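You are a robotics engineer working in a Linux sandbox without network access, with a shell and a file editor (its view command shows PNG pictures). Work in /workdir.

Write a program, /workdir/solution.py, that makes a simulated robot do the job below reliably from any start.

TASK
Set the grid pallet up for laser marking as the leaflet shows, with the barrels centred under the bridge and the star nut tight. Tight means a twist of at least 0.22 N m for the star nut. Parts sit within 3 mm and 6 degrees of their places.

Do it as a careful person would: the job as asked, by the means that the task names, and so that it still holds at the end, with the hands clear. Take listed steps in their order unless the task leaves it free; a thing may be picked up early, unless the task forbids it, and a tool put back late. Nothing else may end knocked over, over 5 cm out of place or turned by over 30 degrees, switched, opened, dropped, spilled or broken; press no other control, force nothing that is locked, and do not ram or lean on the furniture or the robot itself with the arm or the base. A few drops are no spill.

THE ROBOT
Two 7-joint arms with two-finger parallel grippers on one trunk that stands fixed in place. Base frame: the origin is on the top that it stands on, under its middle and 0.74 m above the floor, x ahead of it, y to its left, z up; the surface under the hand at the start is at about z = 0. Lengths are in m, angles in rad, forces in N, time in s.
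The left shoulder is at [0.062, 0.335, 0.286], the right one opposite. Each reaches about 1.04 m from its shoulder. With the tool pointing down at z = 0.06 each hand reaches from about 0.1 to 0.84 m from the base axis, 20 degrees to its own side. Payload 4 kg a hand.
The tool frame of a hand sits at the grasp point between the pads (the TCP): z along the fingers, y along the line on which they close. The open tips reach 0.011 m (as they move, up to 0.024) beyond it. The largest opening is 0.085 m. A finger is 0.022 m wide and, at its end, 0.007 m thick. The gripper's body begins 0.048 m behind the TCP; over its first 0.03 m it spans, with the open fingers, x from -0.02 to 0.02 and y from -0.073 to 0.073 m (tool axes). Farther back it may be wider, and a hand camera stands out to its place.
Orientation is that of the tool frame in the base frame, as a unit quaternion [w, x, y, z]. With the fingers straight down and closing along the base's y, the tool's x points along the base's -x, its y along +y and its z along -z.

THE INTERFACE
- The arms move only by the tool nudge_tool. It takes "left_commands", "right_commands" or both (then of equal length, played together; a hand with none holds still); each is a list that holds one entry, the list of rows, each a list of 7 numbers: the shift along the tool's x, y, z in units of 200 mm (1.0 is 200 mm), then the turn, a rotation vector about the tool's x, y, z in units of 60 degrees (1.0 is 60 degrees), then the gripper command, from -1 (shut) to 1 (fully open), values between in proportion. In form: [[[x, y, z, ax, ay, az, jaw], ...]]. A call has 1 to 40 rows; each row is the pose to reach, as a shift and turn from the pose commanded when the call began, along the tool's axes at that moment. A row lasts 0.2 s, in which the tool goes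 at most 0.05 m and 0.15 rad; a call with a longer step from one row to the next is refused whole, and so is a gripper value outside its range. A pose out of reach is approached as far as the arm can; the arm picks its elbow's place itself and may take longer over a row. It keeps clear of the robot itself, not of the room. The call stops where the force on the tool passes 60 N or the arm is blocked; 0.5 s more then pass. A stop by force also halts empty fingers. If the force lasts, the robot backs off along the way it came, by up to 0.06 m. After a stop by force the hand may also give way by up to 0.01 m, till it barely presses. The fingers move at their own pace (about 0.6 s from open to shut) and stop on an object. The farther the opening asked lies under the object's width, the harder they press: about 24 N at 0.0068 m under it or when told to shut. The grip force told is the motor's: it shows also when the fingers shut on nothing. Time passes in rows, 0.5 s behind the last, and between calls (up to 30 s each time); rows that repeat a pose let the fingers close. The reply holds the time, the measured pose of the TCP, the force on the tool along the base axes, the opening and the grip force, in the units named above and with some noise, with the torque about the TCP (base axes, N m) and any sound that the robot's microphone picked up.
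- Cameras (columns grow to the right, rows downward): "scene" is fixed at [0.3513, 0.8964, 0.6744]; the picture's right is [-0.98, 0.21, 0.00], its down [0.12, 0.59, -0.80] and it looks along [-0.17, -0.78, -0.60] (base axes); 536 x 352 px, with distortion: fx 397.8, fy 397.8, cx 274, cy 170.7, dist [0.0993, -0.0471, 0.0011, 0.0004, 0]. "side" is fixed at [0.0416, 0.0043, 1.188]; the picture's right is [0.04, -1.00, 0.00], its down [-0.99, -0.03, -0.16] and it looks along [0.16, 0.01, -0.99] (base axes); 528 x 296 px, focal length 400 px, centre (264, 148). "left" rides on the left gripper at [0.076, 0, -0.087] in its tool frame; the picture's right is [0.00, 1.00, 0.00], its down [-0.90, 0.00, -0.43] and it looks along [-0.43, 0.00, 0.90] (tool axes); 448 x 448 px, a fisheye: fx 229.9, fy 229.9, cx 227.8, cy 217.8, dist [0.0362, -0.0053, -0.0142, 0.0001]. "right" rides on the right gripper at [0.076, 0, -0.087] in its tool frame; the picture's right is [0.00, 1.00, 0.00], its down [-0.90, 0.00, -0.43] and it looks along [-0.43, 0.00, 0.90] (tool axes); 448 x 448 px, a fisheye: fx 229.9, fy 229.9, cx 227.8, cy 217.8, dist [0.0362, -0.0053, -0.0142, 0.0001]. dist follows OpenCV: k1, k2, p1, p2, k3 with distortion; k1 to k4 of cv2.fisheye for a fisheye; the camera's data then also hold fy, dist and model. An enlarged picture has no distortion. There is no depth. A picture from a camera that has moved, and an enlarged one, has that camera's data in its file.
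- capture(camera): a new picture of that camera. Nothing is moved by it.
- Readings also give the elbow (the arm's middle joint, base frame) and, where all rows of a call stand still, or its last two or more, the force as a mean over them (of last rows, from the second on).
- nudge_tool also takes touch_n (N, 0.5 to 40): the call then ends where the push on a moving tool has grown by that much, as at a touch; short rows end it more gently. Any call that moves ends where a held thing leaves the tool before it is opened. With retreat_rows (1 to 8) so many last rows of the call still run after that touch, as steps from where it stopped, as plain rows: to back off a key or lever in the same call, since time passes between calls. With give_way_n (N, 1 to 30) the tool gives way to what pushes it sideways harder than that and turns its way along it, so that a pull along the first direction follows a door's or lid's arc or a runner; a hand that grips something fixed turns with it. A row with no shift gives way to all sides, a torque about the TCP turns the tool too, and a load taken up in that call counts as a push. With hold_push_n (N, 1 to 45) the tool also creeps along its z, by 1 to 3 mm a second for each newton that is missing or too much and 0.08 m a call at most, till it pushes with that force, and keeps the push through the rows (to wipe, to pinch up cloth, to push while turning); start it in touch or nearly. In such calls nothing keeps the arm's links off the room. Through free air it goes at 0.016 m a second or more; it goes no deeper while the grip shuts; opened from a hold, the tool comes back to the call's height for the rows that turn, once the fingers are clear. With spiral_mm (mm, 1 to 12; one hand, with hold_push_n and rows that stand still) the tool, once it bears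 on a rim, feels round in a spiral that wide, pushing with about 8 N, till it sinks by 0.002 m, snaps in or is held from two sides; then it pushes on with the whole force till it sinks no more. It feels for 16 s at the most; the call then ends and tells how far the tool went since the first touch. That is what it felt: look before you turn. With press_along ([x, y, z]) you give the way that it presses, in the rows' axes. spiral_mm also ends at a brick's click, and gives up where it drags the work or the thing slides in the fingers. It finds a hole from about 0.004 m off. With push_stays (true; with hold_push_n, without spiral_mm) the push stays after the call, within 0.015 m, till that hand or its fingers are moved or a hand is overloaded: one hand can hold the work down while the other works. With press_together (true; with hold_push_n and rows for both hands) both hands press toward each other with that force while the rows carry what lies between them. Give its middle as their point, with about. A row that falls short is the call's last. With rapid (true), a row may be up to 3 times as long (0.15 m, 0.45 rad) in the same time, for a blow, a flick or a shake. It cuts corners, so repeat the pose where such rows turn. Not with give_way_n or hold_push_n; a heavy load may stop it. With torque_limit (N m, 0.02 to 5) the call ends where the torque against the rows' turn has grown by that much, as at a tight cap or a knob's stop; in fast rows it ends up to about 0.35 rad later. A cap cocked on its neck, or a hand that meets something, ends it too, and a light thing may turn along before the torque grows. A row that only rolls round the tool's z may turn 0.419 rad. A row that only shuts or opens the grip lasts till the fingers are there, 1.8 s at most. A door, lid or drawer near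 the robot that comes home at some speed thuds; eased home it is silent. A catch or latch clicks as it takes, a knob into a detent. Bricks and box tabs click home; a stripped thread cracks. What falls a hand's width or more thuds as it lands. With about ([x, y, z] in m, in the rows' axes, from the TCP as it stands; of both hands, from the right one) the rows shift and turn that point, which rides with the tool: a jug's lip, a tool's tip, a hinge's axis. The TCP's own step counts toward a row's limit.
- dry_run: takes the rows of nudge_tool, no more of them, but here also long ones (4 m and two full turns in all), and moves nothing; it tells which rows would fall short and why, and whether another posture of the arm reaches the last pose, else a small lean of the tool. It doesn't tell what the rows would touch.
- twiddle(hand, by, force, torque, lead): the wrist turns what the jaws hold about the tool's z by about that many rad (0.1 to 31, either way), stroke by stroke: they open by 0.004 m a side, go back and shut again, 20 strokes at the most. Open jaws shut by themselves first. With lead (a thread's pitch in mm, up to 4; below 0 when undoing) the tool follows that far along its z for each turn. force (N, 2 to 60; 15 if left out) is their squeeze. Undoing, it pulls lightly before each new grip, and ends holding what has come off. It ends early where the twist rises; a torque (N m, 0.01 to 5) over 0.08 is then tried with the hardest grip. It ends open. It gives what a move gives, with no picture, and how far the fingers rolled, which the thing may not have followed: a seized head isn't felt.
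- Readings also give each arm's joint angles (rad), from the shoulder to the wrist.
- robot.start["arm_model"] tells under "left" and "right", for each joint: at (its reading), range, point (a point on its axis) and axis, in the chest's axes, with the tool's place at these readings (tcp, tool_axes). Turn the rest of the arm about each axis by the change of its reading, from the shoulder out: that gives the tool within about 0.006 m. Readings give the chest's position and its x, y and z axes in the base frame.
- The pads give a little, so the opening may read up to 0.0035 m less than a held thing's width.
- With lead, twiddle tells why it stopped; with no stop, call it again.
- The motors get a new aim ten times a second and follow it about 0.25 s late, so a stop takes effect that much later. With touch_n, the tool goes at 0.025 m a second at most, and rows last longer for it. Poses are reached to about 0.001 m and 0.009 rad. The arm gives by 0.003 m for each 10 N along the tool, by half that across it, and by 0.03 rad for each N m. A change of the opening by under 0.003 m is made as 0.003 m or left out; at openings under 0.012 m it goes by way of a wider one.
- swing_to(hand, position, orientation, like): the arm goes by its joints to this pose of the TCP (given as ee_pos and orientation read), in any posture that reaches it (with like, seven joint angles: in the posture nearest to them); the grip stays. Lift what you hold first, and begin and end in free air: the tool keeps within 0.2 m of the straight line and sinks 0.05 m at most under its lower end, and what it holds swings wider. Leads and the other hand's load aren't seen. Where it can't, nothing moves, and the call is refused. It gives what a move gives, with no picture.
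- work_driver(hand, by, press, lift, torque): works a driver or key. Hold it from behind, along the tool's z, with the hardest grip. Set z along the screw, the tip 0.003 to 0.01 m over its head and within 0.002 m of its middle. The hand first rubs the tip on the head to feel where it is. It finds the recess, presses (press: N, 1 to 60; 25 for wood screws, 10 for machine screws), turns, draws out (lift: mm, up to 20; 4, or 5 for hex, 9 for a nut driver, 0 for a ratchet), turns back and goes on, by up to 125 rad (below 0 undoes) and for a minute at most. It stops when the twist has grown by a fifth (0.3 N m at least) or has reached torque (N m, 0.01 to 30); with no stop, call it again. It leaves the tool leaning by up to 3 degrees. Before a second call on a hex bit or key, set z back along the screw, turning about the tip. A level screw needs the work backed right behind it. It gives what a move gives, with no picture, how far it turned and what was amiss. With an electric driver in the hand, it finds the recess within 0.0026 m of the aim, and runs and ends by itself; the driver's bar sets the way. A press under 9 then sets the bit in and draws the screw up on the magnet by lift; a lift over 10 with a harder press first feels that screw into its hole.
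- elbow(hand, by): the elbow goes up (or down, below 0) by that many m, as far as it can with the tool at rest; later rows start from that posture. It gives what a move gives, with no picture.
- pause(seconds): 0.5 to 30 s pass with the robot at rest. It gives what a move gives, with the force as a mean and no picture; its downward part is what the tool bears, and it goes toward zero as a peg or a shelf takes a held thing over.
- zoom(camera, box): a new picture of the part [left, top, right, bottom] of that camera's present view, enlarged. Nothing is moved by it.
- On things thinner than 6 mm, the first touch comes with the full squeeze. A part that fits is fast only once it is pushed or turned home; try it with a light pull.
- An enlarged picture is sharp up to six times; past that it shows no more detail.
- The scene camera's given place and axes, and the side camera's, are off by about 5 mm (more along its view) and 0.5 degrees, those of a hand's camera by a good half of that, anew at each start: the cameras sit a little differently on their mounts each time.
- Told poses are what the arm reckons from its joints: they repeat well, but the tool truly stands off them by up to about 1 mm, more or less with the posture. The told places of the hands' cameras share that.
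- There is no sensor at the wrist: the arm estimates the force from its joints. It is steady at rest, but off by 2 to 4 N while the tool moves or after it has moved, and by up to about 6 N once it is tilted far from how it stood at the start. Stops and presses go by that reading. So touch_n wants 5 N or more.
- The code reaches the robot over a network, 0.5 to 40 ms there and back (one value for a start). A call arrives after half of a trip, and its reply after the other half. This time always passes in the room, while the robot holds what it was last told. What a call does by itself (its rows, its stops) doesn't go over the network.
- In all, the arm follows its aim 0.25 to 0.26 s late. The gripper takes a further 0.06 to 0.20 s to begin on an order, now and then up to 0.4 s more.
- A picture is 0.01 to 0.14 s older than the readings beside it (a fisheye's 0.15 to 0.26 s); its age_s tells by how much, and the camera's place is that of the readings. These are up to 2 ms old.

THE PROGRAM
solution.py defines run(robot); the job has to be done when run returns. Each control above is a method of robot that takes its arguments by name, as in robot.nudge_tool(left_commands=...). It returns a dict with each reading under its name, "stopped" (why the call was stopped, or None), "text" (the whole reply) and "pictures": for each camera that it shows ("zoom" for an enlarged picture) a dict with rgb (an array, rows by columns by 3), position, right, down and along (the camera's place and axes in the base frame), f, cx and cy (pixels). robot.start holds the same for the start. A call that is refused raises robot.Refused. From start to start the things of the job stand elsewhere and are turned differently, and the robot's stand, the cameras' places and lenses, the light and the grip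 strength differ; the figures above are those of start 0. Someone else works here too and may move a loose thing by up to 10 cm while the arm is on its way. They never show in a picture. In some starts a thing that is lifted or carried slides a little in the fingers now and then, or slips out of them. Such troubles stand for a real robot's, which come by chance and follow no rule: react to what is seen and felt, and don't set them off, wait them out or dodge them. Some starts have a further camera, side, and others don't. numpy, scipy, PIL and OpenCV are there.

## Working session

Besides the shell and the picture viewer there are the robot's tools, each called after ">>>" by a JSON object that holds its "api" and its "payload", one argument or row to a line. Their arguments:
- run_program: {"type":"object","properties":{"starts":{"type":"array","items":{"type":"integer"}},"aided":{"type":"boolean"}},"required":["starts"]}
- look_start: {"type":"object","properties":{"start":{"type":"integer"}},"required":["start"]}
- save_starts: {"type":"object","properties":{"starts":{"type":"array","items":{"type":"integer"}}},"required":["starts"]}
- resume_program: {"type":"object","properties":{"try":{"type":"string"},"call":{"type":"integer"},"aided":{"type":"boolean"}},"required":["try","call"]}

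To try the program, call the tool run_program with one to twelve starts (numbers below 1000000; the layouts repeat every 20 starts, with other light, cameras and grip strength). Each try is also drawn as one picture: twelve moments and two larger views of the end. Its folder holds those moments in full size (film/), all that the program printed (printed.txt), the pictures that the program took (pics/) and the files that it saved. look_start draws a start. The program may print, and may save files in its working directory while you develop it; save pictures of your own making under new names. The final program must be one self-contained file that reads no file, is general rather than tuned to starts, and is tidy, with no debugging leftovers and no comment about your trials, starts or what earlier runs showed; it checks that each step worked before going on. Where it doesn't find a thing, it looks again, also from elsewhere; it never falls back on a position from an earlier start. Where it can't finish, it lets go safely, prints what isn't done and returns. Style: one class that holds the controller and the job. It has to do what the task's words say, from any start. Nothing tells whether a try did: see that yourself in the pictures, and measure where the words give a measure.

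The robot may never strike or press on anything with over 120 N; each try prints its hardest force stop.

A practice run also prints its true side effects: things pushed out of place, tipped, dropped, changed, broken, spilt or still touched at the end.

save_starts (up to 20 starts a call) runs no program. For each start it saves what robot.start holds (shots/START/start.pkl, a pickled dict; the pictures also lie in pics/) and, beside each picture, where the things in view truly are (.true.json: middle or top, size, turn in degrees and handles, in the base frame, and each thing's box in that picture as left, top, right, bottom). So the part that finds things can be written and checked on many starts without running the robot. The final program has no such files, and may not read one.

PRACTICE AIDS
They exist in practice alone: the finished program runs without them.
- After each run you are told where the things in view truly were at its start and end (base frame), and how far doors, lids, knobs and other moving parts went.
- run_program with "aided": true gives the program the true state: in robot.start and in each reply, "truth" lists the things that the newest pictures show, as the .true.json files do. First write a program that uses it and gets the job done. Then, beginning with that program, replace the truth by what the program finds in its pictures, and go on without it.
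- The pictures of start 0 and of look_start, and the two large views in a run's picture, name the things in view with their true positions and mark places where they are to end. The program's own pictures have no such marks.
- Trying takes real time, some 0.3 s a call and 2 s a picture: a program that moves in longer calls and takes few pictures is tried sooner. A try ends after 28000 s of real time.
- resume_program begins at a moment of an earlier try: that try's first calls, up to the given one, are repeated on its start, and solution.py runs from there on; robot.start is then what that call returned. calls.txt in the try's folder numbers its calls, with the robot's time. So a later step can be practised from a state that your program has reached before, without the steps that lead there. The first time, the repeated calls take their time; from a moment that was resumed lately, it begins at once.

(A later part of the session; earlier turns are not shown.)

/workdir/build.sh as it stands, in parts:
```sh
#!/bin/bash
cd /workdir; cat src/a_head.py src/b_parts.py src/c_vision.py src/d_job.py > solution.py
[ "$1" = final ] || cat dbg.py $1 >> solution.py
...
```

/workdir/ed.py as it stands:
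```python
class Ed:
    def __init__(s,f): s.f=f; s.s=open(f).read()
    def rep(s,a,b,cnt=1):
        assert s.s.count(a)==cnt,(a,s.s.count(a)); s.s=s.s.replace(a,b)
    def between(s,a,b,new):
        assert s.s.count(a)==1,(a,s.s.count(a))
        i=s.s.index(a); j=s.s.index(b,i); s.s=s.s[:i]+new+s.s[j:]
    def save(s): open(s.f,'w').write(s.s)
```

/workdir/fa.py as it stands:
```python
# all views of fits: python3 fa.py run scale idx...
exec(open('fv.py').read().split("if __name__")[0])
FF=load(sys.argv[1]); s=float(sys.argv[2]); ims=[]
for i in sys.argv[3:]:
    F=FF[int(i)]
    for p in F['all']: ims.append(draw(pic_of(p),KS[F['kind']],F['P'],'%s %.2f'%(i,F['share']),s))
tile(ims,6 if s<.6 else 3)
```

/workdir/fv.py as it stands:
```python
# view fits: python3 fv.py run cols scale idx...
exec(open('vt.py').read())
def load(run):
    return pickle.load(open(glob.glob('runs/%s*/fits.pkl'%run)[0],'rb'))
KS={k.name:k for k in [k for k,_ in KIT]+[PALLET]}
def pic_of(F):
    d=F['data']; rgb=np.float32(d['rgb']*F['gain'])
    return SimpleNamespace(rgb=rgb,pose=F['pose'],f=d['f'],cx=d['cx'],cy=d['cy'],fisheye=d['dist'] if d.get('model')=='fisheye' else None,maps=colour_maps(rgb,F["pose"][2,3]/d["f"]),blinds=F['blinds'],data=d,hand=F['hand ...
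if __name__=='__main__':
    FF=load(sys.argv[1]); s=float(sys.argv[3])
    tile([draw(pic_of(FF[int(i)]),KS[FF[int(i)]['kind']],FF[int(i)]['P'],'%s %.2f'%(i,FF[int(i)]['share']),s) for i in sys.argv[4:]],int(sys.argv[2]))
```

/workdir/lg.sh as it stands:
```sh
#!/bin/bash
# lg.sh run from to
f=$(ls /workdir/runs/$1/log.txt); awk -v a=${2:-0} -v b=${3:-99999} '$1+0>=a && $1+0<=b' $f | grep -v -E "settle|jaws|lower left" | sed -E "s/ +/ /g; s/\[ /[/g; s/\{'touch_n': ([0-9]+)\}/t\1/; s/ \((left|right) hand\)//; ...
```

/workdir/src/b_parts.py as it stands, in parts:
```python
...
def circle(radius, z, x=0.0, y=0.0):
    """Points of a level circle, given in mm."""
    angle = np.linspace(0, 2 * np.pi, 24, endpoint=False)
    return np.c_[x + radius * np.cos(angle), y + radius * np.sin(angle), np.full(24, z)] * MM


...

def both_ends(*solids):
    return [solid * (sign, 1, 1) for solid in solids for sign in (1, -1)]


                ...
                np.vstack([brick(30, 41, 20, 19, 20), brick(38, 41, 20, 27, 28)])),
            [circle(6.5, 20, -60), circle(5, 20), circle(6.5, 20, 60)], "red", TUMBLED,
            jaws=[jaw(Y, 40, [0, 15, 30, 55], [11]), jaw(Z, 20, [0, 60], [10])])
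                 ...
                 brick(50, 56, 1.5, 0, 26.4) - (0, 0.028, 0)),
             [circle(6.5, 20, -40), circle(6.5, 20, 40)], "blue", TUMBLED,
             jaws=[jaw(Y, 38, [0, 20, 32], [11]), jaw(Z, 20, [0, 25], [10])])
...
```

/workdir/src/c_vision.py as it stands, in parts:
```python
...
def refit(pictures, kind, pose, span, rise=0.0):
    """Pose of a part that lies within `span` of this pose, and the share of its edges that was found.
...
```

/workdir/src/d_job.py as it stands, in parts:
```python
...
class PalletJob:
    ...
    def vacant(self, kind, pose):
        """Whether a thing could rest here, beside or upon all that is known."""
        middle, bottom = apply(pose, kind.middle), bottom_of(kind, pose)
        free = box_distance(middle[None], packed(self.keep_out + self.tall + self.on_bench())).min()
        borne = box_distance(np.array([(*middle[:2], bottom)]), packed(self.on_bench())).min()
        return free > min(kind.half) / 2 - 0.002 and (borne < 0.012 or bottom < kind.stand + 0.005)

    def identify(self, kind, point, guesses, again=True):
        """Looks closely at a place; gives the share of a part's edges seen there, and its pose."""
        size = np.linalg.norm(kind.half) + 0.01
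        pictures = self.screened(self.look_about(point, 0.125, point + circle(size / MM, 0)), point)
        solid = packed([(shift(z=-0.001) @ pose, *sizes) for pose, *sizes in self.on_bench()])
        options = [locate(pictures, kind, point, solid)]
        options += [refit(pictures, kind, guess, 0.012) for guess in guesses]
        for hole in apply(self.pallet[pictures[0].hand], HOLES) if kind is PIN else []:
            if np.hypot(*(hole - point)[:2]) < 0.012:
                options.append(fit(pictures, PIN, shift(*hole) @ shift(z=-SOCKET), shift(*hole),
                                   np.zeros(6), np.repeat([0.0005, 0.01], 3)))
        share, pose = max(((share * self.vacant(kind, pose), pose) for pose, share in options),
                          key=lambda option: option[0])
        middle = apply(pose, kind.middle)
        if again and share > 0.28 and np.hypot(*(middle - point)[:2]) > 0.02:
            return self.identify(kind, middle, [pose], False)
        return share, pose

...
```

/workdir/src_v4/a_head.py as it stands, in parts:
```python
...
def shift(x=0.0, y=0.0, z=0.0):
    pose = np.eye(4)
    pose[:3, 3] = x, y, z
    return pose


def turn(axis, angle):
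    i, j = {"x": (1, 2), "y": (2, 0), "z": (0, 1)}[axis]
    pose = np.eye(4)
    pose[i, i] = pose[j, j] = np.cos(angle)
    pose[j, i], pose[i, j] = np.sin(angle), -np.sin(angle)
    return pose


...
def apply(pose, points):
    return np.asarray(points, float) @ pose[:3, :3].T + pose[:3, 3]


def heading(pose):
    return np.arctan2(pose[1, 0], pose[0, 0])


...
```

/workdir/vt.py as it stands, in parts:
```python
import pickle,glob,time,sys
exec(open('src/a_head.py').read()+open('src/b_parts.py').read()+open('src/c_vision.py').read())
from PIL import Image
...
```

```bash
cd /workdir; ./lg.sh 028_start205 414 580 200 | grep -v "pallet share" | grep -v "TRAVEL.*True" | grep -v -E "fit#[0-9]+ e nest share.*" | sed -E 's/step \[[^]]*\]//' | cut -c1-190 | head -30;  ./lg.sh 028_start205 447 480 200 | grep -E "fit#[0-9]+ e nest share.*" | cut -c1-190
```

```text
 414.8 fit#62 block share 0.79  [390.6 -41.3 33.8] yaw 89.7 tilt 0.0| true [390. -40. 34.] yaw 90.0 tilt 0
 414.8 PUT vee block tries 2
 414.8 INJECT plate nest moved 71
 414.8 plan plate nest FINAL cost 0.8 left lean -0.00>-0.00 w 38 open 57 grip [0. 0. 27.5] q7 1.8 0.7 cpu 0.0
 419.4 LOST plate nest at [405.5 257.7 13.2]
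 432.7 SEEK#3 plate nest truth [([331, 253, 13], -106.0, 0)]
 446.9 locate#64 e nest at [333.5 253.7 13.2] share 0.76 [331.6 252.1 13.2] yaw 73.4 tilt 179.7| true [331. 253. 13.] yaw -106.0 tilt 0
 446.9 fit#68 e nest x3 share 0.70  [331.8 252.2 13.6] yaw 73.4 tilt 0.1| true [331. 253. 13.] yaw -106.0 tilt 0
 446.9 fit#72 e nest x3 share 0.76  [331.6 252.1 13.2] yaw 73.4 tilt 179.8| true [331. 253. 13.] yaw -106.0 tilt 0
 446.9 sought ne[331 252 13]T2 ta[289 -261 15] nu[419 -247 12] ba[
 446.9 plan plate nest DETOUR [425.1 290.2] cost 3.7 left lean 0.60>-0.97 w 38 open 57 grip [-9.3 -0. -7.7] q7 0.2 2.8 cpu 0.3
 459.8 plan plate nest DETOUR [425.1 290.2] cost 3.7 left lean 0.60>-0.97 w 38 open 57 grip [-9.3 0. -7.7] q7 0.2 2.8 cpu 0.2
 461.8 nudge t8 -> [329. 243.4 33.7] F [1.4, 0.9, 0.8] w 58.4 
 474.2 nudge t6 -> row 9: TOUCH [428.7 297. 68.7] F [0.1, -0.8, 0.3] w 38.1 
 495.7 fit#80 e nest x3 share 0.23  [437.4 259.3 59.1] yaw 14.3 tilt 90.4| true [432. 214. 13.] yaw -96.0 tilt 0
 495.7 LOST plate nest at [420. 278. 59.5]
 509.2 SEEK#4 plate nest truth [([432, 214, 13], -96.0, 0)]
 523.4 locate#81 e nest at [434. 214. 13.2] share 0.79 [433.1 212.8 13.7] yaw 83.4 tilt 179.6| true [432. 214. 13.] yaw -96.0 tilt 0
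 523.4 fit#85 e nest x3 share 0.70  [433.2 213.3 14.1] yaw 83.5 tilt 0.4| true [432. 214. 13.] yaw -96.0 tilt 0
 523.4 fit#89 e nest x3 share 0.79  [433. 212.8 13.7] yaw 83.4 tilt 179.7| true [432. 214. 13.] yaw -96.0 tilt 0
 523.4 sought ne[433 212 13]T2 ta[289 -261 15] nu[419 -247 12] ba[
 523.4 plan plate nest DETOUR [434.9 245.8] cost 3.0 left lean -0.60>0.97 w 38 open 57 grip [-9.3 0. -7.7] q7 -2.6 0.3 cpu 0.3
 535.5 plan plate nest DETOUR [434.9 245.8] cost 2.9 left lean -0.60>0.97 w 38 open 57 grip [-9.3 0. -7.7] q7 -2.6 0.3 cpu 0.2
 537.4 nudge t8 -> [432.2 203.6 34.4] F [1.2, 0.4, 0.8] w 58.4 
 553.7 nudge t6 -> row 8: TOUCH [433. 237.5 68.9] F [-0.4, 1.2, 1.7] w 38.1 
 574.8 fit#97 e nest x3 share 0.20  [428.4 271.8 59.7] yaw 43.6 tilt 87.3| true [422. 321. 13.] yaw 87.0 tilt 0
 574.8 LOST plate nest at [440. 258. 59.5]
 459.8 fit#73 e nest share 0.74 step [-0.7 0.5 -0.4 -2.2 0.3 2. ] [331. 252.5 12.8] yaw 73.6 tilt 179.9| true [331. 253. 13.] yaw -106.0 tilt 0
 466.5 fit#74 e nest share 0.83 step [-0.2 0.1 -0. 0.1 -1.2 -0.2] [331.1 252.7 12.8] yaw 73.5 tilt 179.8| true [331. 253. 13.] yaw -106.0 tilt 0
 473.0 fit#75 e nest share 0.82 step [-0.3 0.2 0.3 -0.4 3.2 3.4] [420.1 277.8 85.1] yaw 41.5 tilt 90.1| true [420. 278. 85.] yaw 27.0 tilt 90
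```

```bash
cd /workdir; python3 fa.py 028_start205 0.75 68 72
```

```text
(no output)
```

View /workdir/m.png

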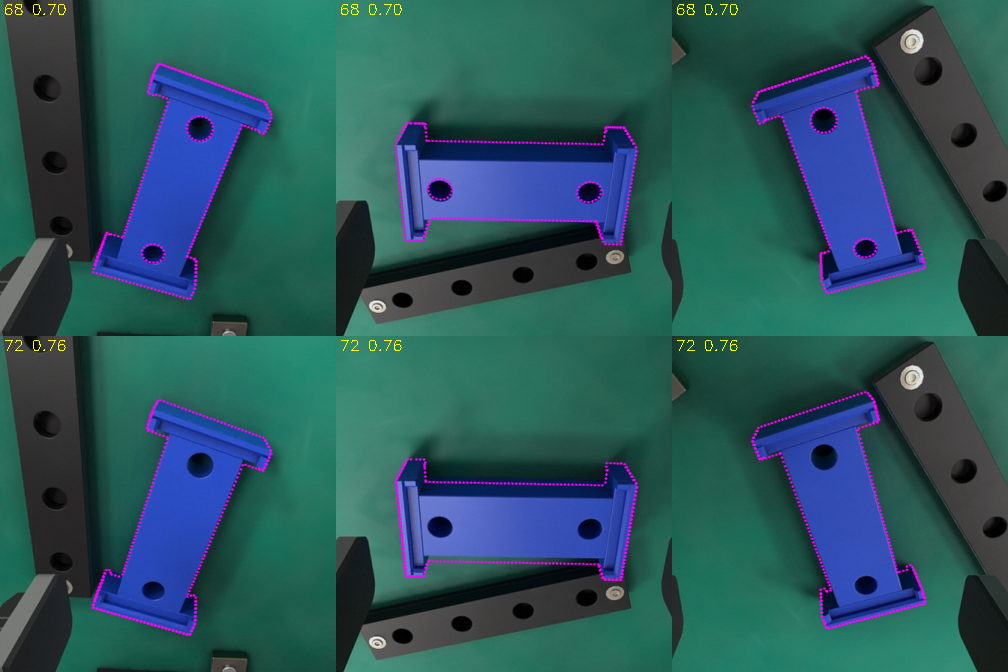

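```bash
cd /workdir; python3 - <<'E'
from ed import Ed
e=Ed('src/b_parts.py')
e.rep('''def both_ends(''','''def bore(radius, x):
    """The two rims of a hole through a block that is 20 mm high."""
    return [circle(radius, 20, x), circle(radius, 0, x)[::-1]]


def both_ends(''')
e.rep("[circle(6.5, 20, -60), circle(5, 20), circle(6.5, 20, 60)], \"red\"","bore(6.5, -60) + bore(5, 0) + bore(6.5, 60), \"red\"")
e.rep("[circle(6.5, 20, -40), circle(6.5, 20, 40)], \"blue\"","bore(6.5, -40) + bore(6.5, 40), \"blue\"")
e.save()
E
cat vt.py | head -5; cat > ud.py <<'E'
exec(open('fv.py').read().split("if __name__")[0])
for f in sorted(glob.glob('runs/0[12]*/fits.pkl')):
    try: FF=pickle.load(open(f,'rb'))
    except Exception: continue
    for i,F in enumerate(FF):
        if 'centre' in F and 'all' in F and F['kind'] in('plate nest','vee block','clamp bridge','star nut') and F.get('truth') and F['share']>.4:
            k=KS[F['kind']]; T=[t for t in F['truth'] if t['name']==k.name]
            if not T or np.linalg.norm(np.array(T[0]['centre'])-apply(F['P'],k.middle))>.015 or 10<T[0]['tilt']<170: continue
            P=[pic_of(p) for p in F['all']]; m=apply(F['P'],k.middle); yaw=heading(F['P']) ; z=T[0]['centre'][2]-k.half[2]
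            r=[refit(P,k,shift(*m[:2],z)@turn('z',yaw)@rest,.008)[1] for rest in (k.rests[0],k.rests[-1])]
            print(f[5:17],i,k.name[-6:],'true tilt',T[0]['tilt'],'up %.2f over %.2f'%tuple(r),'!' if (r[0]>r[1]+.03)!=(T[0]['tilt']<90) else '',flush=True)
E
python3 ud.py | sort -k3,3 -s | awk '{$1=substr($1,1,3)substr($1,10); print}' | paste - - | column -t | cut -c1-170
```

```text
import pickle,glob,time,sys
exec(open('src/a_head.py').read()+open('src/b_parts.py').read()+open('src/c_vision.py').read())
from PIL import Image
from ortho import tile
np.set_printoptions(precision=2,suppress=True,linewidth=170)bash: column: command not found
```

```bash
cd /workdir; python3 ud.py | sort -k3,3 -s | awk '{$1=substr($1,1,3)"_"substr($1,10); print}' | sed 's/true tilt/t/' | paste - - | cut -c1-170
```

```text
021_129 30 block t 3 up 0.58 over 0.38	024_124 53 block t 6 up 0.52 over 0.29
024_126 66 block t 180 up 0.55 over 0.61	027_205 47 block t 0 up 0.49 over 0.32
027_213 97 block t 0 up 0.57 over 0.44	028_213 130 block t 0 up 0.57 over 0.45
021_132 115 ar nut t 180 up 0.51 over 0.75	024_123 144 ar nut t 180 up 0.64 over 0.81
027_207 106 ar nut t 0 up 0.89 over 0.85	027_213 151 ar nut t 0 up 0.88 over 0.86 !
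028_213 216 ar nut t 0 up 0.90 over 0.87 !	024_122 112 bridge t 0 up 0.82 over 0.52
024_126 114 bridge t 180 up 0.39 over 0.80	027_205 106 bridge t 0 up 0.83 over 0.37
027_205 130 bridge t 0 up 0.82 over 0.37	027_205 177 bridge t 0 up 0.82 over 0.37
027_205 178 bridge t 0 up 0.79 over 0.43	027_207 93 bridge t 0 up 0.86 over 0.48
027_207 99 bridge t 0 up 0.87 over 0.47	027_213 144 bridge t 0 up 0.88 over 0.67
028_205 192 bridge t 0 up 0.81 over 0.43	028_210 102 bridge t 0 up 0.83 over 0.40
028_213 197 bridge t 0 up 0.88 over 0.69	018_47/ 34 e nest t 0 up 0.71 over 0.69 !
021_131 49 e nest t 0 up 0.72 over 0.67	021_131 62 e nest t 0 up 0.74 over 0.69
027_207 46 e nest t 0 up 0.76 over 0.67	027_213 104 e nest t 0 up 0.74 over 0.63
028_205 64 e nest t 0 up 0.70 over 0.68 !	028_205 81 e nest t 0 up 0.70 over 0.70 !
028_205 98 e nest t 0 up 0.75 over 0.70	028_205 115 e nest t 0 up 0.73 over 0.69
028_205 132 e nest t 0 up 0.75 over 0.67	028_213 149 e nest t 0 up 0.74 over 0.63
028_215 54 e nest t 0 up 0.75 over 0.66	028_215 71 e nest t 0 up 0.77 over 0.67
```

```bash
cd /workdir; python3 - <<'E'
from ed import Ed
e=Ed('src/d_job.py')
e.rep('''        share, pose = max(((share * self.vacant(kind, pose), pose) for pose, share in options),
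                          key=lambda option: option[0])
''','''        share, pose = max(((share * self.vacant(kind, pose), pose) for pose, share in options),
                          key=lambda option: option[0] + 0.04 * option[1][2, 2] ** 15 * (kind.axle is None))
''')
e.rep('''                          key=lambda option: option[0] + 0.04 * option[1][2, 2] ** 15 * (kind.axle is None))
''','''                          key=lambda option: option[0] + 0.04 * (option[1][2, 2] > 0.9))   # few turn over
''')
e.save()
E
./build.sh; ./lg.sh 028_start210 589 720 200 | grep -E "LOST|locate|x3|sought|plan" | sed -E 's/step \[[^]]*\]//' | cut -c1-150 | head -12
```

```text
1553 solution.py
 589.9 fit#92 nk tag x3 share 0.94  [310.4 118.8 43.9] yaw -90.2 tilt 1.0| true [310. 119. 44.] yaw -90.0 tilt 0
 589.9 fit#96 barrel x3 share 0.77  [390. 29.1 53.2] yaw -0.4 tilt 0.1| true [390. 29. 53.] yaw -90.0 tilt 90
 589.9 fit#100 barrel x3 share 0.77  [389.8 89.1 53.2] yaw -0.3 tilt 0.1| true [390. 89. 53.] yaw -90.0 tilt 90
 589.9 plan clamp bridge FINAL cost 0.9 left lean -0.00>-0.00 w 20 open 40 grip [0. 0. 30.8] q7 -1.2 0.9 cpu 0.1
 597.0 LOST clamp bridge at [111.8 -46.5 9.5]
 649.0 locate#102 bridge at [151.8 -74.5 9.5] share 0.46 [148.7 -72.3 18.2] yaw -33.0 tilt 104.9| true [150. -74. 10.] yaw -35.0 tilt 0
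 649.0 fit#106 bridge x3 share 0.83  [149.8 -73.9 10. ] yaw -35.3 tilt 0.1| true [150. -74. 10.] yaw -35.0 tilt 0
 649.0 fit#110 bridge x3 share 0.40  [149.6 -74.3 9.3] yaw -35.5 tilt 179.0| true [150. -74. 10.] yaw -35.0 tilt 0
 649.0 fit#114 bridge x3 share 0.54  [149.6 -74.3 9.4] yaw -35.2 tilt 89.9| true [150. -74. 10.] yaw -35.0 tilt 0
 649.0 sought br[149 -73 9] nu[164 -279 12]
 649.0 plan clamp bridge FINAL cost 0.5 left lean -0.00>-0.00 w 20 open 40 grip [0. -0. 30.8] q7 -0.7 0.9 cpu 0.0
 663.2 plan clamp bridge FINAL cost 0.4 left lean -0.00>0.00 w 20 open 40 grip [0. 0. 30.8] q7 -0.7 0.9 cpu 0.0
```

>>> {"api": "run_program", "payload": {
  "starts": [230,231,232,233,234,235,236,237,238,239,225,227]
}}

```text
start 230: the program ran to its end; ended at 844 s after 443 calls; force stops 0; side effects: none; picture: runs/029_start230/film.png
truly, at the start (base frame, m): locating pin middle [0.464, 0.339, 0.015], turned 174.0 degrees; locating pin middle [0.507, 0.491, 0.015], turned -166.0 degrees; locating pin middle [0.455, 0.292, 0.015], turned -143.0 degrees; locating pin middle [0.546, 0.37, 0.015], turned 121.0 degrees; sensor barrel middle [0.29, -0.247, 0.018], turned -90.0 degrees; sensor barrel middle [0.29, -0.299, 0.018], turned -90.0 degrees; plate nest middle [0.309, 0.33, 0.013], turned -104.0 degrees; vee block middle [0.339, 0.553, 0.014], turned 73.0 degrees; blank tag middle [0.293, -0.162, 0.016], turned -87.0 degrees; clamp bridge middle [0.15, -0.074, 0.01], turned -35.0 degrees; star nut middle [0.162, -0.282, 0.013], turned -32.0 degrees; leaflet middle [0.61, 0.037, 0.133], turned -86.0 degrees
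truly, at the end (base frame, m): locating pin middle [0.31, 0.16, 0.023], turned -124.0 degrees; locating pin middle [0.31, 0.08, 0.023], turned -132.0 degrees; sensor barrel middle [0.39, 0.089, 0.052], turned -90.0 degrees; sensor barrel middle [0.39, 0.029, 0.052], turned 90.0 degrees; plate nest middle [0.31, 0.119, 0.033], turned -90.0 degrees; vee block middle [0.39, 0.059, 0.034], turned 90.0 degrees; blank tag middle [0.311, 0.119, 0.044], turned -90.0 degrees; clamp bridge middle [0.39, 0.06, 0.061], turned 90.0 degrees; star nut middle [0.39, 0.06, 0.083], turned -132.0 degrees

start 231: the program ran to its end; ended at 1324 s after 603 calls; force stops 0; side effects: none; picture: runs/029_start231/film.png
truly, at the start (base frame, m): locating pin middle [0.314, -0.008, 0.015], turned -30.0 degrees; locating pin middle [0.474, -0.129, 0.015], turned -158.0 degrees; locating pin middle [0.413, -0.026, 0.015], turned 75.0 degrees; locating pin middle [0.09, -0.085, 0.015], turned -83.0 degrees; sensor barrel middle [0.29, -0.547, 0.018], turned -90.0 degrees; sensor barrel middle [0.29, -0.599, 0.018], turned -90.0 degrees; plate nest middle [0.108, 0.19, 0.013], turned -95.0 degrees; vee block middle [0.5, 0.147, 0.014], turned -4.0 degrees; blank tag middle [0.29, -0.453, 0.016], turned -90.0 degrees; clamp bridge middle [0.417, -0.67, 0.01], turned 171.0 degrees; star nut middle [0.427, -0.474, 0.013], turned -89.0 degrees; leaflet middle [0.599, -0.195, 0.133], turned -89.0 degrees
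truly, at the end (base frame, m): locating pin middle [0.39, -0.3, 0.023], turned 71.0 degrees; locating pin middle [0.31, -0.14, 0.023], turned 78.0 degrees; locating pin middle [0.31, -0.22, 0.023], turned -117.0 degrees; sensor barrel middle [0.39, -0.21, 0.052], turned -90.0 degrees; sensor barrel middle [0.39, -0.27, 0.052], turned -90.0 degrees; plate nest middle [0.31, -0.18, 0.033], turned -90.0 degrees; vee block middle [0.39, -0.24, 0.034], turned -90.0 degrees; blank tag middle [0.31, -0.18, 0.044], turned 90.0 degrees; clamp bridge middle [0.389, -0.24, 0.061], turned 90.0 degrees; star nut middle [0.39, -0.24, 0.083], turned 104.0 degrees

start 232: the program ran to its end; ended at 780 s after 401 calls; force stops 0; side effects: none; picture: runs/029_start232/film.png
truly, at the start (base frame, m): locating pin middle [0.368, 0.249, 0.015], turned 99.0 degrees; locating pin middle [0.422, 0.042, 0.015], turned -127.0 degrees; locating pin middle [0.19, 0.293, 0.015], turned 22.0 degrees; locating pin middle [0.452, 0.18, 0.015], turned 106.0 degrees; sensor barrel middle [0.29, -0.447, 0.018], turned -90.0 degrees; sensor barrel middle [0.29, -0.499, 0.018], turned -90.0 degrees; plate nest middle [0.1, 0.12, 0.013], turned -27.0 degrees; vee block middle [0.406, 0.087, 0.014], turned -179.0 degrees; blank tag middle [0.29, -0.353, 0.016], turned -90.0 degrees; clamp bridge middle [0.382, -0.301, 0.01], turned 68.0 degrees; star nut middle [0.18, -0.385, 0.013], turned 5.0 degrees; leaflet middle [0.613, -0.121, 0.133], turned -92.0 degrees
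truly, at the end (base frame, m): locating pin middle [0.39, -0.2, 0.023], turned -160.0 degrees; locating pin middle [0.31, -0.04, 0.023], turned 12.0 degrees; locating pin middle [0.39, -0.08, 0.023], turned 50.0 degrees; sensor barrel middle [0.391, -0.11, 0.052], turned -90.0 degrees; sensor barrel middle [0.39, -0.17, 0.052], turned -90.0 degrees; plate nest middle [0.31, -0.08, 0.033], turned -90.0 degrees; vee block middle [0.39, -0.14, 0.034], turned -90.0 degrees; blank tag middle [0.31, -0.079, 0.044], turned -90.0 degrees; clamp bridge middle [0.389, -0.139, 0.061], turned 90.0 degrees; star nut middle [0.39, -0.14, 0.083], turned 47.0 degrees

start 233: the program ran to its end; ended at 739 s after 345 calls; force stops 0; side effects: none; picture: runs/029_start233/film.png
truly, at the start (base frame, m): locating pin middle [0.215, 0.056, 0.015], turned 77.0 degrees; locating pin middle [0.391, 0.188, 0.015], turned -19.0 degrees; locating pin middle [0.192, 0.26, 0.015], turned -96.0 degrees; locating pin middle [0.225, 0.164, 0.015], turned -63.0 degrees; sensor barrel middle [0.29, -0.297, 0.018], turned -90.0 degrees; sensor barrel middle [0.29, -0.349, 0.018], turned -90.0 degrees; plate nest middle [0.363, 0.405, 0.013], turned -143.0 degrees; vee block middle [0.493, 0.377, 0.014], turned -75.0 degrees; blank tag middle [0.29, -0.203, 0.016], turned -90.0 degrees; clamp bridge middle [0.393, -0.358, 0.01], turned -77.0 degrees; star nut middle [0.072, -0.109, 0.013], turned 38.0 degrees; leaflet middle [0.572, -0.076, 0.133], turned -90.0 degrees
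truly, at the end (base frame, m): locating pin middle [0.31, 0.11, 0.023], turned 19.0 degrees; locating pin middle [0.39, -0.05, 0.023], turned -83.0 degrees; sensor barrel middle [0.389, 0.04, 0.052], turned 90.0 degrees; sensor barrel middle [0.39, -0.02, 0.052], turned -90.0 degrees; plate nest middle [0.309, 0.069, 0.033], turned -90.0 degrees; vee block middle [0.39, 0.01, 0.034], turned 90.0 degrees; blank tag middle [0.309, 0.069, 0.044], turned -90.0 degrees; clamp bridge middle [0.39, 0.011, 0.062], turned 90.0 degrees; star nut middle [0.39, 0.01, 0.083], turned -121.0 degrees

start 234: the program ran to its end; ended at 809 s after 409 calls; force stops 0; side effects: none; picture: runs/029_start234/film.png
truly, at the start (base frame, m): locating pin middle [0.305, 0.121, 0.015], turned 77.0 degrees; locating pin middle [0.183, -0.17, 0.015], turned -94.0 degrees; locating pin middle [0.261, -0.097, 0.015], turned 159.0 degrees; locating pin middle [0.221, 0.113, 0.015], turned 149.0 degrees; sensor barrel middle [0.29, -0.447, 0.018], turned -90.0 degrees; sensor barrel middle [0.29, -0.499, 0.018], turned -90.0 degrees; plate nest middle [0.076, 0.145, 0.013], turned 59.0 degrees; vee block middle [0.457, 0.127, 0.014], turned 102.0 degrees; blank tag middle [0.291, -0.36, 0.016], turned -86.0 degrees; clamp bridge middle [0.16, -0.406, 0.01], turned 113.0 degrees; star nut middle [0.364, -0.293, 0.013], turned -108.0 degrees; leaflet middle [0.575, -0.263, 0.133], turned -88.0 degrees
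truly, at the end (base frame, m): locating pin middle [0.39, -0.08, 0.023], turned -131.0 degrees; sensor barrel middle [0.391, -0.11, 0.052], turned -90.0 degrees; sensor barrel middle [0.391, -0.17, 0.052], turned -90.0 degrees; plate nest middle [0.309, -0.079, 0.033], turned 90.0 degrees; vee block middle [0.39, -0.14, 0.034], turned 90.0 degrees; blank tag middle [0.309, -0.079, 0.044], turned -90.0 degrees; clamp bridge middle [0.391, -0.14, 0.061], turned -90.0 degrees; star nut middle [0.39, -0.14, 0.083], turned 105.0 degrees

start 235: the program ran to its end; ended at 817 s after 423 calls; force stops 0; side effects: none; picture: runs/029_start235/film.png
truly, at the start (base frame, m): locating pin middle [0.137, 0.188, 0.015], turned -6.0 degrees; locating pin middle [0.109, 0.079, 0.015], turned 105.0 degrees; locating pin middle [0.096, 0.134, 0.015], turned -130.0 degrees; locating pin middle [0.28, 0.466, 0.015], turned 134.0 degrees; sensor barrel middle [0.24, -0.297, 0.018], turned -90.0 degrees; sensor barrel middle [0.24, -0.349, 0.018], turned -90.0 degrees; plate nest middle [0.37, 0.447, 0.013], turned 80.0 degrees; vee block middle [0.403, 0.313, 0.014], turned -12.0 degrees; blank tag middle [0.24, -0.203, 0.016], turned -90.0 degrees; clamp bridge middle [0.43, -0.306, 0.01], turned 171.0 degrees; star nut middle [0.153, 0.029, 0.013], turned -111.0 degrees; leaflet middle [0.565, -0.013, 0.133], turned -91.0 degrees
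truly, at the end (base frame, m): locating pin middle [0.26, 0.11, 0.023], turned 119.0 degrees; locating pin middle [0.34, -0.05, 0.023], turned 95.0 degrees; locating pin middle [0.34, 0.07, 0.023], turned 55.0 degrees; locating pin middle [0.26, 0.03, 0.023], turned 11.0 degrees; sensor barrel middle [0.341, 0.04, 0.052], turned -90.0 degrees; sensor barrel middle [0.34, -0.02, 0.052], turned -90.0 degrees; plate nest middle [0.26, 0.069, 0.033], turned 90.0 degrees; vee block middle [0.34, 0.01, 0.034], turned -90.0 degrees; blank tag middle [0.26, 0.069, 0.044], turned -90.0 degrees; clamp bridge middle [0.34, 0.01, 0.062], turned -90.0 degrees; star nut middle [0.34, 0.01, 0.083], turned 113.0 degrees

start 236: the program ran to its end; ended at 783 s after 381 calls; force stops 0; side effects: none; picture: runs/029_start236/film.png
truly, at the start (base frame, m): locating pin middle [0.271, 0.218, 0.015], turned -58.0 degrees; locating pin middle [0.192, 0.342, 0.015], turned 131.0 degrees; locating pin middle [0.243, 0.054, 0.015], turned -96.0 degrees; locating pin middle [0.155, 0.119, 0.015], turned 41.0 degrees; sensor barrel middle [0.29, -0.297, 0.018], turned -90.0 degrees; sensor barrel middle [0.29, -0.349, 0.018], turned -90.0 degrees; plate nest middle [0.406, 0.352, 0.013], turned -141.0 degrees; vee block middle [0.574, 0.342, 0.014], turned -70.0 degrees; blank tag middle [0.285, -0.204, 0.016], turned -89.0 degrees; clamp bridge middle [0.418, -0.29, 0.01], turned -148.0 degrees; star nut middle [0.409, -0.104, 0.013], turned -12.0 degrees; leaflet middle [0.614, 0.02, 0.133], turned -90.0 degrees
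truly, at the end (base frame, m): locating pin middle [0.31, 0.11, 0.023], turned 143.0 degrees; locating pin middle [0.39, 0.07, 0.023], turned 142.0 degrees; sensor barrel middle [0.39, 0.04, 0.052], turned -90.0 degrees; sensor barrel middle [0.391, -0.02, 0.052], turned -90.0 degrees; plate nest middle [0.31, 0.07, 0.033], turned -90.0 degrees; vee block middle [0.39, 0.01, 0.034], turned 90.0 degrees; blank tag middle [0.31, 0.07, 0.044], turned -90.0 degrees; clamp bridge middle [0.39, 0.011, 0.061], turned 90.0 degrees; star nut middle [0.39, 0.01, 0.083], turned -72.0 degrees

start 237: the program ran to its end; ended at 735 s after 354 calls; force stops 0; side effects: none; picture: runs/029_start237/film.png
truly, at the start (base frame, m): locating pin middle [0.511, 0.288, 0.015], turned -87.0 degrees; locating pin middle [0.202, 0.245, 0.015], turned 68.0 degrees; locating pin middle [0.352, 0.428, 0.015], turned 173.0 degrees; locating pin middle [0.481, 0.339, 0.015], turned 169.0 degrees; sensor barrel middle [0.29, -0.347, 0.018], turned -90.0 degrees; sensor barrel middle [0.29, -0.399, 0.018], turned -90.0 degrees; plate nest middle [0.37, 0.246, 0.013], turned -94.0 degrees; vee block middle [0.157, 0.131, 0.014], turned 12.0 degrees; blank tag middle [0.29, -0.253, 0.016], turned -90.0 degrees; clamp bridge middle [0.22, -0.095, 0.01], turned -71.0 degrees; star nut middle [0.511, -0.308, 0.013], turned -33.0 degrees; leaflet middle [0.587, -0.014, 0.133], turned -92.0 degrees
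truly, at the end (base frame, m): locating pin middle [0.39, -0.1, 0.023], turned -98.0 degrees; locating pin middle [0.31, 0.06, 0.023], turned -169.0 degrees; locating pin middle [0.39, 0.02, 0.023], turned 118.0 degrees; locating pin middle [0.31, -0.02, 0.023], turned 158.0 degrees; sensor barrel middle [0.39, -0.009, 0.052], turned -90.0 degrees; sensor barrel middle [0.391, -0.069, 0.052], turned -90.0 degrees; plate nest middle [0.31, 0.02, 0.033], turned -90.0 degrees; vee block middle [0.39, -0.039, 0.034], turned 90.0 degrees; blank tag middle [0.31, 0.02, 0.044], turned -91.0 degrees; clamp bridge middle [0.391, -0.041, 0.062], turned -90.0 degrees; star nut middle [0.39, -0.04, 0.084], turned 5.0 degrees

start 238: the program ran to its end; ended at 734 s after 356 calls; force stops 0; side effects: none; picture: runs/029_start238/film.png
truly, at the start (base frame, m): locating pin middle [0.215, 0.116, 0.015], turned 6.0 degrees; locating pin middle [0.256, 0.403, 0.015], turned 97.0 degrees; locating pin middle [0.323, 0.382, 0.015], turned 64.0 degrees; locating pin middle [0.475, -0.037, 0.015], turned -123.0 degrees; sensor barrel middle [0.29, -0.347, 0.018], turned -90.0 degrees; sensor barrel middle [0.29, -0.399, 0.018], turned -90.0 degrees; plate nest middle [0.345, 0.248, 0.013], turned 116.0 degrees; vee block middle [0.475, 0.298, 0.014], turned 74.0 degrees; blank tag middle [0.29, -0.253, 0.016], turned -90.0 degrees; clamp bridge middle [0.24, -0.025, 0.01], turned -111.0 degrees; star nut middle [0.205, -0.156, 0.013], turned 83.0 degrees; leaflet middle [0.622, -0.013, 0.133], turned -90.0 degrees
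truly, at the end (base frame, m): locating pin middle [0.39, -0.1, 0.023], turned 14.0 degrees; locating pin middle [0.39, 0.02, 0.023], turned -139.0 degrees; locating pin middle [0.31, -0.02, 0.023], turned -37.0 degrees; locating pin middle [0.31, 0.06, 0.023], turned -157.0 degrees; sensor barrel middle [0.389, -0.01, 0.052], turned 90.0 degrees; sensor barrel middle [0.39, -0.07, 0.052], turned -90.0 degrees; plate nest middle [0.31, 0.02, 0.033], turned -90.0 degrees; vee block middle [0.39, -0.04, 0.034], turned 90.0 degrees; blank tag middle [0.311, 0.02, 0.044], turned -90.0 degrees; clamp bridge middle [0.391, -0.04, 0.061], turned -90.0 degrees; star nut middle [0.39, -0.04, 0.083], turned 43.0 degrees

start 239: the program ran to its end; ended at 919 s after 464 calls; force stops 0; side effects: none; picture: runs/029_start239/film.png
truly, at the start (base frame, m): locating pin middle [0.345, 0.147, 0.015], turned 77.0 degrees; locating pin middle [0.166, 0.042, 0.015], turned -143.0 degrees; locating pin middle [0.315, 0.299, 0.015], turned -94.0 degrees; locating pin middle [0.127, 0.176, 0.015], turned 60.0 degrees; sensor barrel middle [0.29, -0.397, 0.018], turned -90.0 degrees; sensor barrel middle [0.29, -0.449, 0.018], turned -90.0 degrees; plate nest middle [0.173, -0.087, 0.013], turned 158.0 degrees; vee block middle [0.486, 0.317, 0.014], turned -1.0 degrees; blank tag middle [0.29, -0.303, 0.016], turned -90.0 degrees; clamp bridge middle [0.427, -0.252, 0.01], turned -34.0 degrees; star nut middle [0.205, -0.308, 0.013], turned 27.0 degrees; leaflet middle [0.611, -0.145, 0.133], turned -92.0 degrees
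truly, at the end (base frame, m): locating pin middle [0.39, -0.15, 0.023], turned 88.0 degrees; locating pin middle [0.31, -0.07, 0.023], turned -154.0 degrees; locating pin middle [0.39, -0.03, 0.023], turned 7.0 degrees; locating pin middle [0.31, 0.01, 0.023], turned -80.0 degrees; sensor barrel middle [0.39, -0.061, 0.052], turned -90.0 degrees; sensor barrel middle [0.39, -0.121, 0.052], turned -90.0 degrees; plate nest middle [0.31, -0.03, 0.033], turned 90.0 degrees; vee block middle [0.39, -0.091, 0.034], turned -90.0 degrees; blank tag middle [0.31, -0.03, 0.044], turned -90.0 degrees; clamp bridge middle [0.389, -0.09, 0.061], turned 90.0 degrees; star nut middle [0.39, -0.09, 0.083], turned 171.0 degrees

start 225: the program ran to its end; ended at 772 s after 376 calls; force stops 0; side effects: none; picture: runs/029_start225/film.png
truly, at the start (base frame, m): locating pin middle [0.159, 0.211, 0.015], turned 159.0 degrees; locating pin middle [0.423, 0.171, 0.015], turned -138.0 degrees; locating pin middle [0.208, 0.379, 0.015], turned -129.0 degrees; locating pin middle [0.161, 0.122, 0.015], turned -19.0 degrees; sensor barrel middle [0.29, -0.347, 0.018], turned -90.0 degrees; sensor barrel middle [0.29, -0.399, 0.018], turned -90.0 degrees; plate nest middle [0.331, 0.253, 0.013], turned -106.0 degrees; vee block middle [0.47, 0.288, 0.014], turned -56.0 degrees; blank tag middle [0.289, -0.261, 0.016], turned -88.0 degrees; clamp bridge middle [0.192, -0.469, 0.01], turned -40.0 degrees; star nut middle [0.418, -0.25, 0.013], turned 52.0 degrees; leaflet middle [0.62, -0.057, 0.133], turned -91.0 degrees
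truly, at the end (base frame, m): locating pin middle [0.31, -0.02, 0.023], turned -168.0 degrees; locating pin middle [0.39, -0.1, 0.023], turned -148.0 degrees; locating pin middle [0.31, 0.06, 0.023], turned -101.0 degrees; locating pin middle [0.39, 0.02, 0.023], turned 80.0 degrees; sensor barrel middle [0.39, -0.011, 0.052], turned -90.0 degrees; sensor barrel middle [0.39, -0.071, 0.052], turned -90.0 degrees; plate nest middle [0.311, 0.019, 0.033], turned -90.0 degrees; vee block middle [0.391, -0.041, 0.034], turned 90.0 degrees; blank tag middle [0.311, 0.019, 0.044], turned -90.0 degrees; clamp bridge middle [0.389, -0.039, 0.062], turned 90.0 degrees; star nut middle [0.39, -0.04, 0.083], turned -126.0 degrees

start 227: the program ran to its end; ended at 859 s after 561 calls; force stops 0; side effects: none; picture: runs/029_start227/film.png
truly, at the start (base frame, m): locating pin middle [0.309, 0.173, 0.015], turned 19.0 degrees; locating pin middle [0.137, 0.354, 0.015], turned 156.0 degrees; locating pin middle [0.334, 0.264, 0.015], turned 72.0 degrees; locating pin middle [0.259, 0.153, 0.015], turned -112.0 degrees; sensor barrel middle [0.29, -0.347, 0.018], turned -90.0 degrees; sensor barrel middle [0.29, -0.399, 0.018], turned -90.0 degrees; plate nest middle [0.39, 0.321, 0.013], turned 88.0 degrees; vee block middle [0.555, 0.308, 0.014], turned -80.0 degrees; blank tag middle [0.29, -0.253, 0.016], turned -90.0 degrees; clamp bridge middle [0.454, -0.431, 0.01], turned -13.0 degrees; star nut middle [0.179, -0.264, 0.013], turned 17.0 degrees; leaflet middle [0.583, -0.064, 0.133], turned -102.0 degrees
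truly, at the end (base frame, m): locating pin middle [0.39, 0.02, 0.023], turned 120.0 degrees; locating pin middle [0.31, 0.06, 0.023], turned -81.0 degrees; locating pin middle [0.31, -0.02, 0.023], turned 83.0 degrees; locating pin middle [0.39, -0.1, 0.023], turned -168.0 degrees; sensor barrel middle [0.29, -0.347, 0.018], turned -90.0 degrees; sensor barrel middle [0.29, -0.399, 0.018], turned -90.0 degrees; plate nest middle [0.39, 0.321, 0.013], turned 88.0 degrees; vee block middle [0.521, 0.458, 0.014], turned -157.0 degrees; blank tag middle [0.29, -0.253, 0.016], turned -90.0 degrees; clamp bridge middle [0.454, -0.431, 0.01], turned -13.0 degrees; star nut middle [0.179, -0.264, 0.013], turned 17.0 degrees
Not done: the vee block could not be put in its place. Still to be set up: vee block, plate nest, blank tag, sensor barrel, sensor barrel, clamp bridge, star nut.
```

```bash
cd /workdir; python3 sm.py 029 | cut -c1-330; ./lg.sh 029_start227 230 900 190 | grep -v "pallet share" | grep -v "TRAVEL.*True" | sed -E 's/step \[[^]]*\]//' | awk '/plan vee/{f=1} f' | head -24
```

```text
029_start225 put 11 elb 0 t 761.9 SPIRAL@361 
029_start227 put 4 elb 0.34 t 854.7 LOST:pin@217 loc.10 REFUSED:it@330 TRAVEL:False@330 ASIDE:blo@330 REFUSED:it@364 TRAVEL:False@364 ASIDE:blo@364 REFUSED:it@400 TRAVEL:False@400 ASIDE:blo@400 REFUSED:it@434 TRAVEL:False@434 ASIDE:blo@434 REFUSED:it@469 TRAVEL:False@469 ASIDE:blo@469 REFUSED:it@504 TRAVEL:False@504 ASIDE:blo@50
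029_start230 put 11 elb 0 t 836.7 STOP@218 TRAVEL:False@219 SLIP:pin@219 LOST:pin@220 loc.67 STOP@381 TRAVEL:False@381 SLIP:tag@381 LOST:tag@383 loc.90 DET@578 
029_start231 put 11 elb 0.48 t 1314.2 LOST:pin@226 loc.00 loc.00 loc.51 DET@295 NOPLAN:pin@309 LOST:pin@309 loc.33 loc.26 loc.09 loc.08 loc.36 DET@427 LOST:pin@458 loc.22 loc.12 loc.00 loc.26 loc.36 loc.31 loc.57 LOST:nes@778 loc.73 STOP@835 TRAVEL:False@837 SLIP:nes@837 LOST:nes@839 loc.74 
029_start232 put 11 elb 0.23 t 769.4 SPIRAL@229 DET@478 
029_start233 put 11 elb 0.23 t 731.3 SPIRAL@335 
029_start234 put 11 elb 0.22 t 798.8 SPIRAL@386 
029_start235 put 11 elb 0.35 t 806.1 STOP@125 TRAVEL:False@126 SLIP:pin@126 LOST:pin@127 loc.63 DET@154 
029_start236 put 11 elb 0 t 775.5 STOP@443 TRAVEL:False@446 SLIP:bri@446 LOST:bri@447 loc.53 
029_start237 put 11 elb 0 t 724.0  
029_start238 put 11 elb 0.27 t 723.4  
029_start239 put 11 elb 0.27 t 911.4 STOP@217 TRAVEL:False@219 SLIP:pin@219 LOST:pin@221 loc.69 STOP@287 TRAVEL:False@289 SLIP:pin@289 LOST:pin@290 loc.66 STOP@378 TRAVEL:False@380 SLIP:blo@380 LOST:blo@381 loc.59 
 300.4 plan vee block FINAL cost 1.1 left lean -0.00>-0.00 w 40 open 60 grip [0. 0. 29.2] q7 -1.8 0.7 cpu 0.1
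 312.6 fit#34 block share 0.85  [555.8 307.6 13.9] yaw -80.2 tilt 0.0
 312.6 plan vee block FINAL cost 0.8 left lean -0.00>0.00 w 40 open 60 grip [-0. 0. 29.2] q7 -1.8 0.7 cpu 0.1
 314.4 nudge t8 -> [556.4 308. 29.1] F [-0.4, -0.7, 1.9] w 60.0 
 319.5 fit#35 block share 0.85  [555.9 307.4 13.9] yaw -80.2 tilt 0.0
 330.2 REFUSED swing_to it found no way there; nothing moved
 330.2 TRAVEL left False [60.5 33.2 136.3 2.8 -2.2 455.1] elbow z 0.58 off 0.24
 330.2 ASIDE vee block
 337.9 fit#36 block share 0.86  [522.1 456.6 37.6] yaw -158.0 tilt 0.3
 338.9 nudge t6 -> row 8: TOUCH [519.9 458.1 28.9] F [0.5, -0.3, -0.8] w 40.0 
 345.4 fit#37 block share 0.87  [520. 458.2 13.9] yaw -157.0 tilt 0.0
 345.4 plan vee block FINAL cost 0.8 left lean -0.00>0.00 w 40 open 60 grip [-0. 0. 29.2] q7 -0.1 0.7 cpu 0.1
 347.7 fit#38 block share 0.86  [520.1 458. 13.7] yaw -157.0 tilt 0.1
 347.7 plan vee block FINAL cost 0.8 left lean -0.00>0.00 w 40 open 60 grip [-0. 0. 29.2] q7 -0.1 0.7 cpu 0.1
 349.4 nudge t8 -> [520. 457.5 29. ] F [-0.7, -0.7, 1.5] w 60.0 
 354.8 fit#39 block share 0.86  [519.6 458.1 13.7] yaw -157.0 tilt 0.1
 364.6 REFUSED swing_to it found no way there; nothing moved
 364.6 TRAVEL left False [65. 24.9 135.6 -0.2 -7.9 205.7] elbow z 0.57 off 0.25
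 364.6 ASIDE vee block
 372.2 fit#40 block share 0.85  [518.3 457.9 30. ] yaw -157.6 tilt 0.1
 373.1 nudge t6 -> row 9: TOUCH [520.2 457.5 36.9] F [-0.8, -0.7, -0.8] w 40.0 
 379.9 fit#41 block share 0.86  [520.5 457.1 13.9] yaw -157.2 tilt 0.0
 379.9 plan vee block FINAL cost 0.8 left lean -0.00>0.00 w 40 open 60 grip [-0. 0. 29.2] q7 -0.1 0.7 cpu 0.1
 382.2 fit#42 block share 0.86  [520.3 457. 13.7] yaw -157.2 tilt 0.1
```

```bash
cd /workdir; grep -E " (319|32[0-9]|330)\.[0-9] s" runs/029_start227/calls.txt; ./lg.sh 029_start227 60 110 300 | grep -E "parts|pallet share"; ./lg.sh 027_start207 60 110 300 | grep -E "parts"; ./lg.sh 029_start231 215 460 170 | grep -v "pallet share" | grep -v "TRAVEL.*True" | sed -E 's/step \[[^]]*\]//' | grep -v -E "fit#[0-9]+ ng pin (x3 )?share 0.[012]" | head -40;  ./lg.sh 029_start231 60 120 300 | grep parts
```

```text
195 319.5 s pause
196 319.5 s zoom
197 320.8 s nudge_tool
198 326.6 s nudge_tool
199 327.9 s nudge_tool
200 329.3 s nudge_tool
201 330.2 s nudge_tool
 65.7 fit#2 pallet share 0.95 step [2.9 -0.4 -1.3 -0.8 1.4 27.6] 
 69.8 fit#3 pallet share 0.96 step [1.4 -0.7 -1.2 0.1 -0.1 27.5] 
 84.3 fit#4 pallet share 0.96 step [-0.9 2.6 -0.4 2.7 3.3 24.5] 
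 88.3 fit#5 pallet share 0.95 step [-0.2 0.3 -0.2 -1. 2.2 24.2] 
 96.1 fit#6 pallet share 0.91 step [4.2 3.9 -0.1 1.3 -6.4 24.6] 
 100.0 fit#7 pallet share 0.95 step [4.8 1.7 -0.1 -2.3 -3.2 24.8] 
 100.0 parts bl[556 306 14] ne[392 320 13] ta[290 -253 15] nu[180 -261 12] ba[292 -397 18] ba[292 -345 18] br[456 -431 9] pi[308 174 15] pi[260 152 15] pi[334 264 15] pi[90 388 15]
 101.4 parts bl[555 309 14] ne[393 321 13] ta[291 -252 15] nu[181 -260 12] ba[291 -398 18] ba[291 -344 18] br[455 -430 9] pi[309 175 15] pi[261 153 15] pi[335 265 15] pi[137 355 15]
 226.4 LOST locating pin at [655. -420. 15.]
 241.7 SEEK#0 locating pin truth []
 256.8 locate#24 ng pin at [705. -594. 15.] share 0.00 [742.3 -603.2 24. ] yaw 148.6 tilt 90.0
 274.8 locate#29 ng pin at [703. -574. 15.] share 0.00 [741.6 -594.4 13.8] yaw 158.4 tilt 90.0
 295.4 locate#38 ng pin at [513. -392. 6.] share 0.51 [513.4 -391.7 6.5] yaw -70.4 tilt 89.3
 295.4 fit#39 ng pin share 0.42  [512.8 -391.5 6.5] yaw -97.7 tilt 89.8
 295.4 fit#40 ng pin share 0.77  [513.5 -391.6 6.6] yaw -102.2 tilt 89.9
 295.4 fit#41 ng pin share 0.50  [513.4 -391.2 6.7] yaw -102.0 tilt 89.8
 295.4 fit#42 ng pin x3 share 0.56  [513.4 -391.8 6.6] yaw -100.4 tilt 89.8
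 295.4 sought pi[513 -391 6]T1 bl[499 148 14] ne[113 190 13] ta[293
 295.4 plan locating pin DETOUR [525.7 -500.1] cost 23.0 right lean -0.25>0.14 w 30 open 50 grip [-22.1 -4.3 15. ] q7 -0.5 0.0 cpu 2.0
 309.6 fit#51 ng pin share 0.71  [513. -382.8 6. ] yaw 94.6 tilt 90.0
 309.6 NOPLAN locating pin
 309.6 LOST locating pin at [513. -382.8 6. ]
 327.5 SEEK#1 locating pin truth []
 342.8 locate#52 ng pin at [337. -536.8 35. ] share 0.33 [307.9 -548.1 30. ] yaw -167.8 tilt 97.5
 362.7 locate#57 ng pin at [307.9 -548.1 30. ] share 0.26 [298.6 -549.9 30. ] yaw 6.6 tilt 98.1
 362.7 fit#58 ng pin share 0.40  [309.3 -557. 30.1] yaw -164.5 tilt 95.8
 362.7 fit#59 ng pin share 0.41  [308.1 -557. 30.2] yaw -165.0 tilt 96.0
 362.7 fit#61 ng pin x3 share 0.32  [309.2 -556.9 30.1] yaw -165.2 tilt 96.1
 384.1 locate#62 ng pin at [375. -230.8 35. ] share 0.09 [399.9 -247.8 31.7] yaw -20.5 tilt 45.7
 384.1 fit#63 ng pin share 0.33  [387.3 -237.1 34.7] yaw -11.2 tilt 0.2
 405.7 locate#79 ng pin at [409. -250.8 35. ] share 0.08 [399. -250. 23.5] yaw 92.4 tilt 109.0
 427.1 locate#88 ng pin at [513. -366.8 6. ] share 0.36 [512.7 -360.1 5.2] yaw -16.9 tilt 87.8
 427.1 fit#89 ng pin share 0.40  [513. -363.9 5.8] yaw -128.5 tilt 89.9
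 427.1 fit#90 ng pin share 0.73  [513. -364.4 5.7] yaw -117.1 tilt 89.9
 427.1 fit#91 ng pin share 0.39  [512.5 -363.4 5.5] yaw -112.0 tilt 89.8
 427.1 fit#92 ng pin x3 share 0.48  [512.9 -364.4 5.7] yaw -117.7 tilt 89.9
 427.1 fit#94 ng pin share 0.38  [522.8 -348.4 15.7] yaw -11.3 tilt 0.5
 427.1 sought pi[512 -364 6]T1 bl[499 148 14] ne[113 190 13] ta[293
 427.1 plan locating pin DETOUR [213.9 -208.3] cost 8.3 left lean -0.97>-0.18 w 30 open 50 grip [-18. -21.2 15. ] q7 -1.7 -0.2 cpu 2.1
 450.7 fit#97 ng pin share 0.70  [517.3 -363.6 6. ] yaw 31.4 tilt 90.0
 450.7 plan locating pin DETOUR [213.9 -208.3] cost 10.1 left lean -0.97>-0.18 w 30 open 50 grip [-18. -21.2 15. ] q7 -1.7 -0.2 cpu 2.1
 455.5 nudge t8 -> row 8: TOUCH [495.2 -364.5 28.9] F [-2.3, -1.2, 1.6] w 50.5 
 458.9 LOST locating pin at [517.3 -363.6 6. ]
 100.8 parts bl[499 148 14] ne[113 190 13] ta[293 -453 15] nu[429 -473 12] ba[293 -599 18] ba[293 -547 18] br[419 -671 9] pi[413 -23 15] pi[315 -5 15] pi[91 -81 15] pi[655 -419 15]
```

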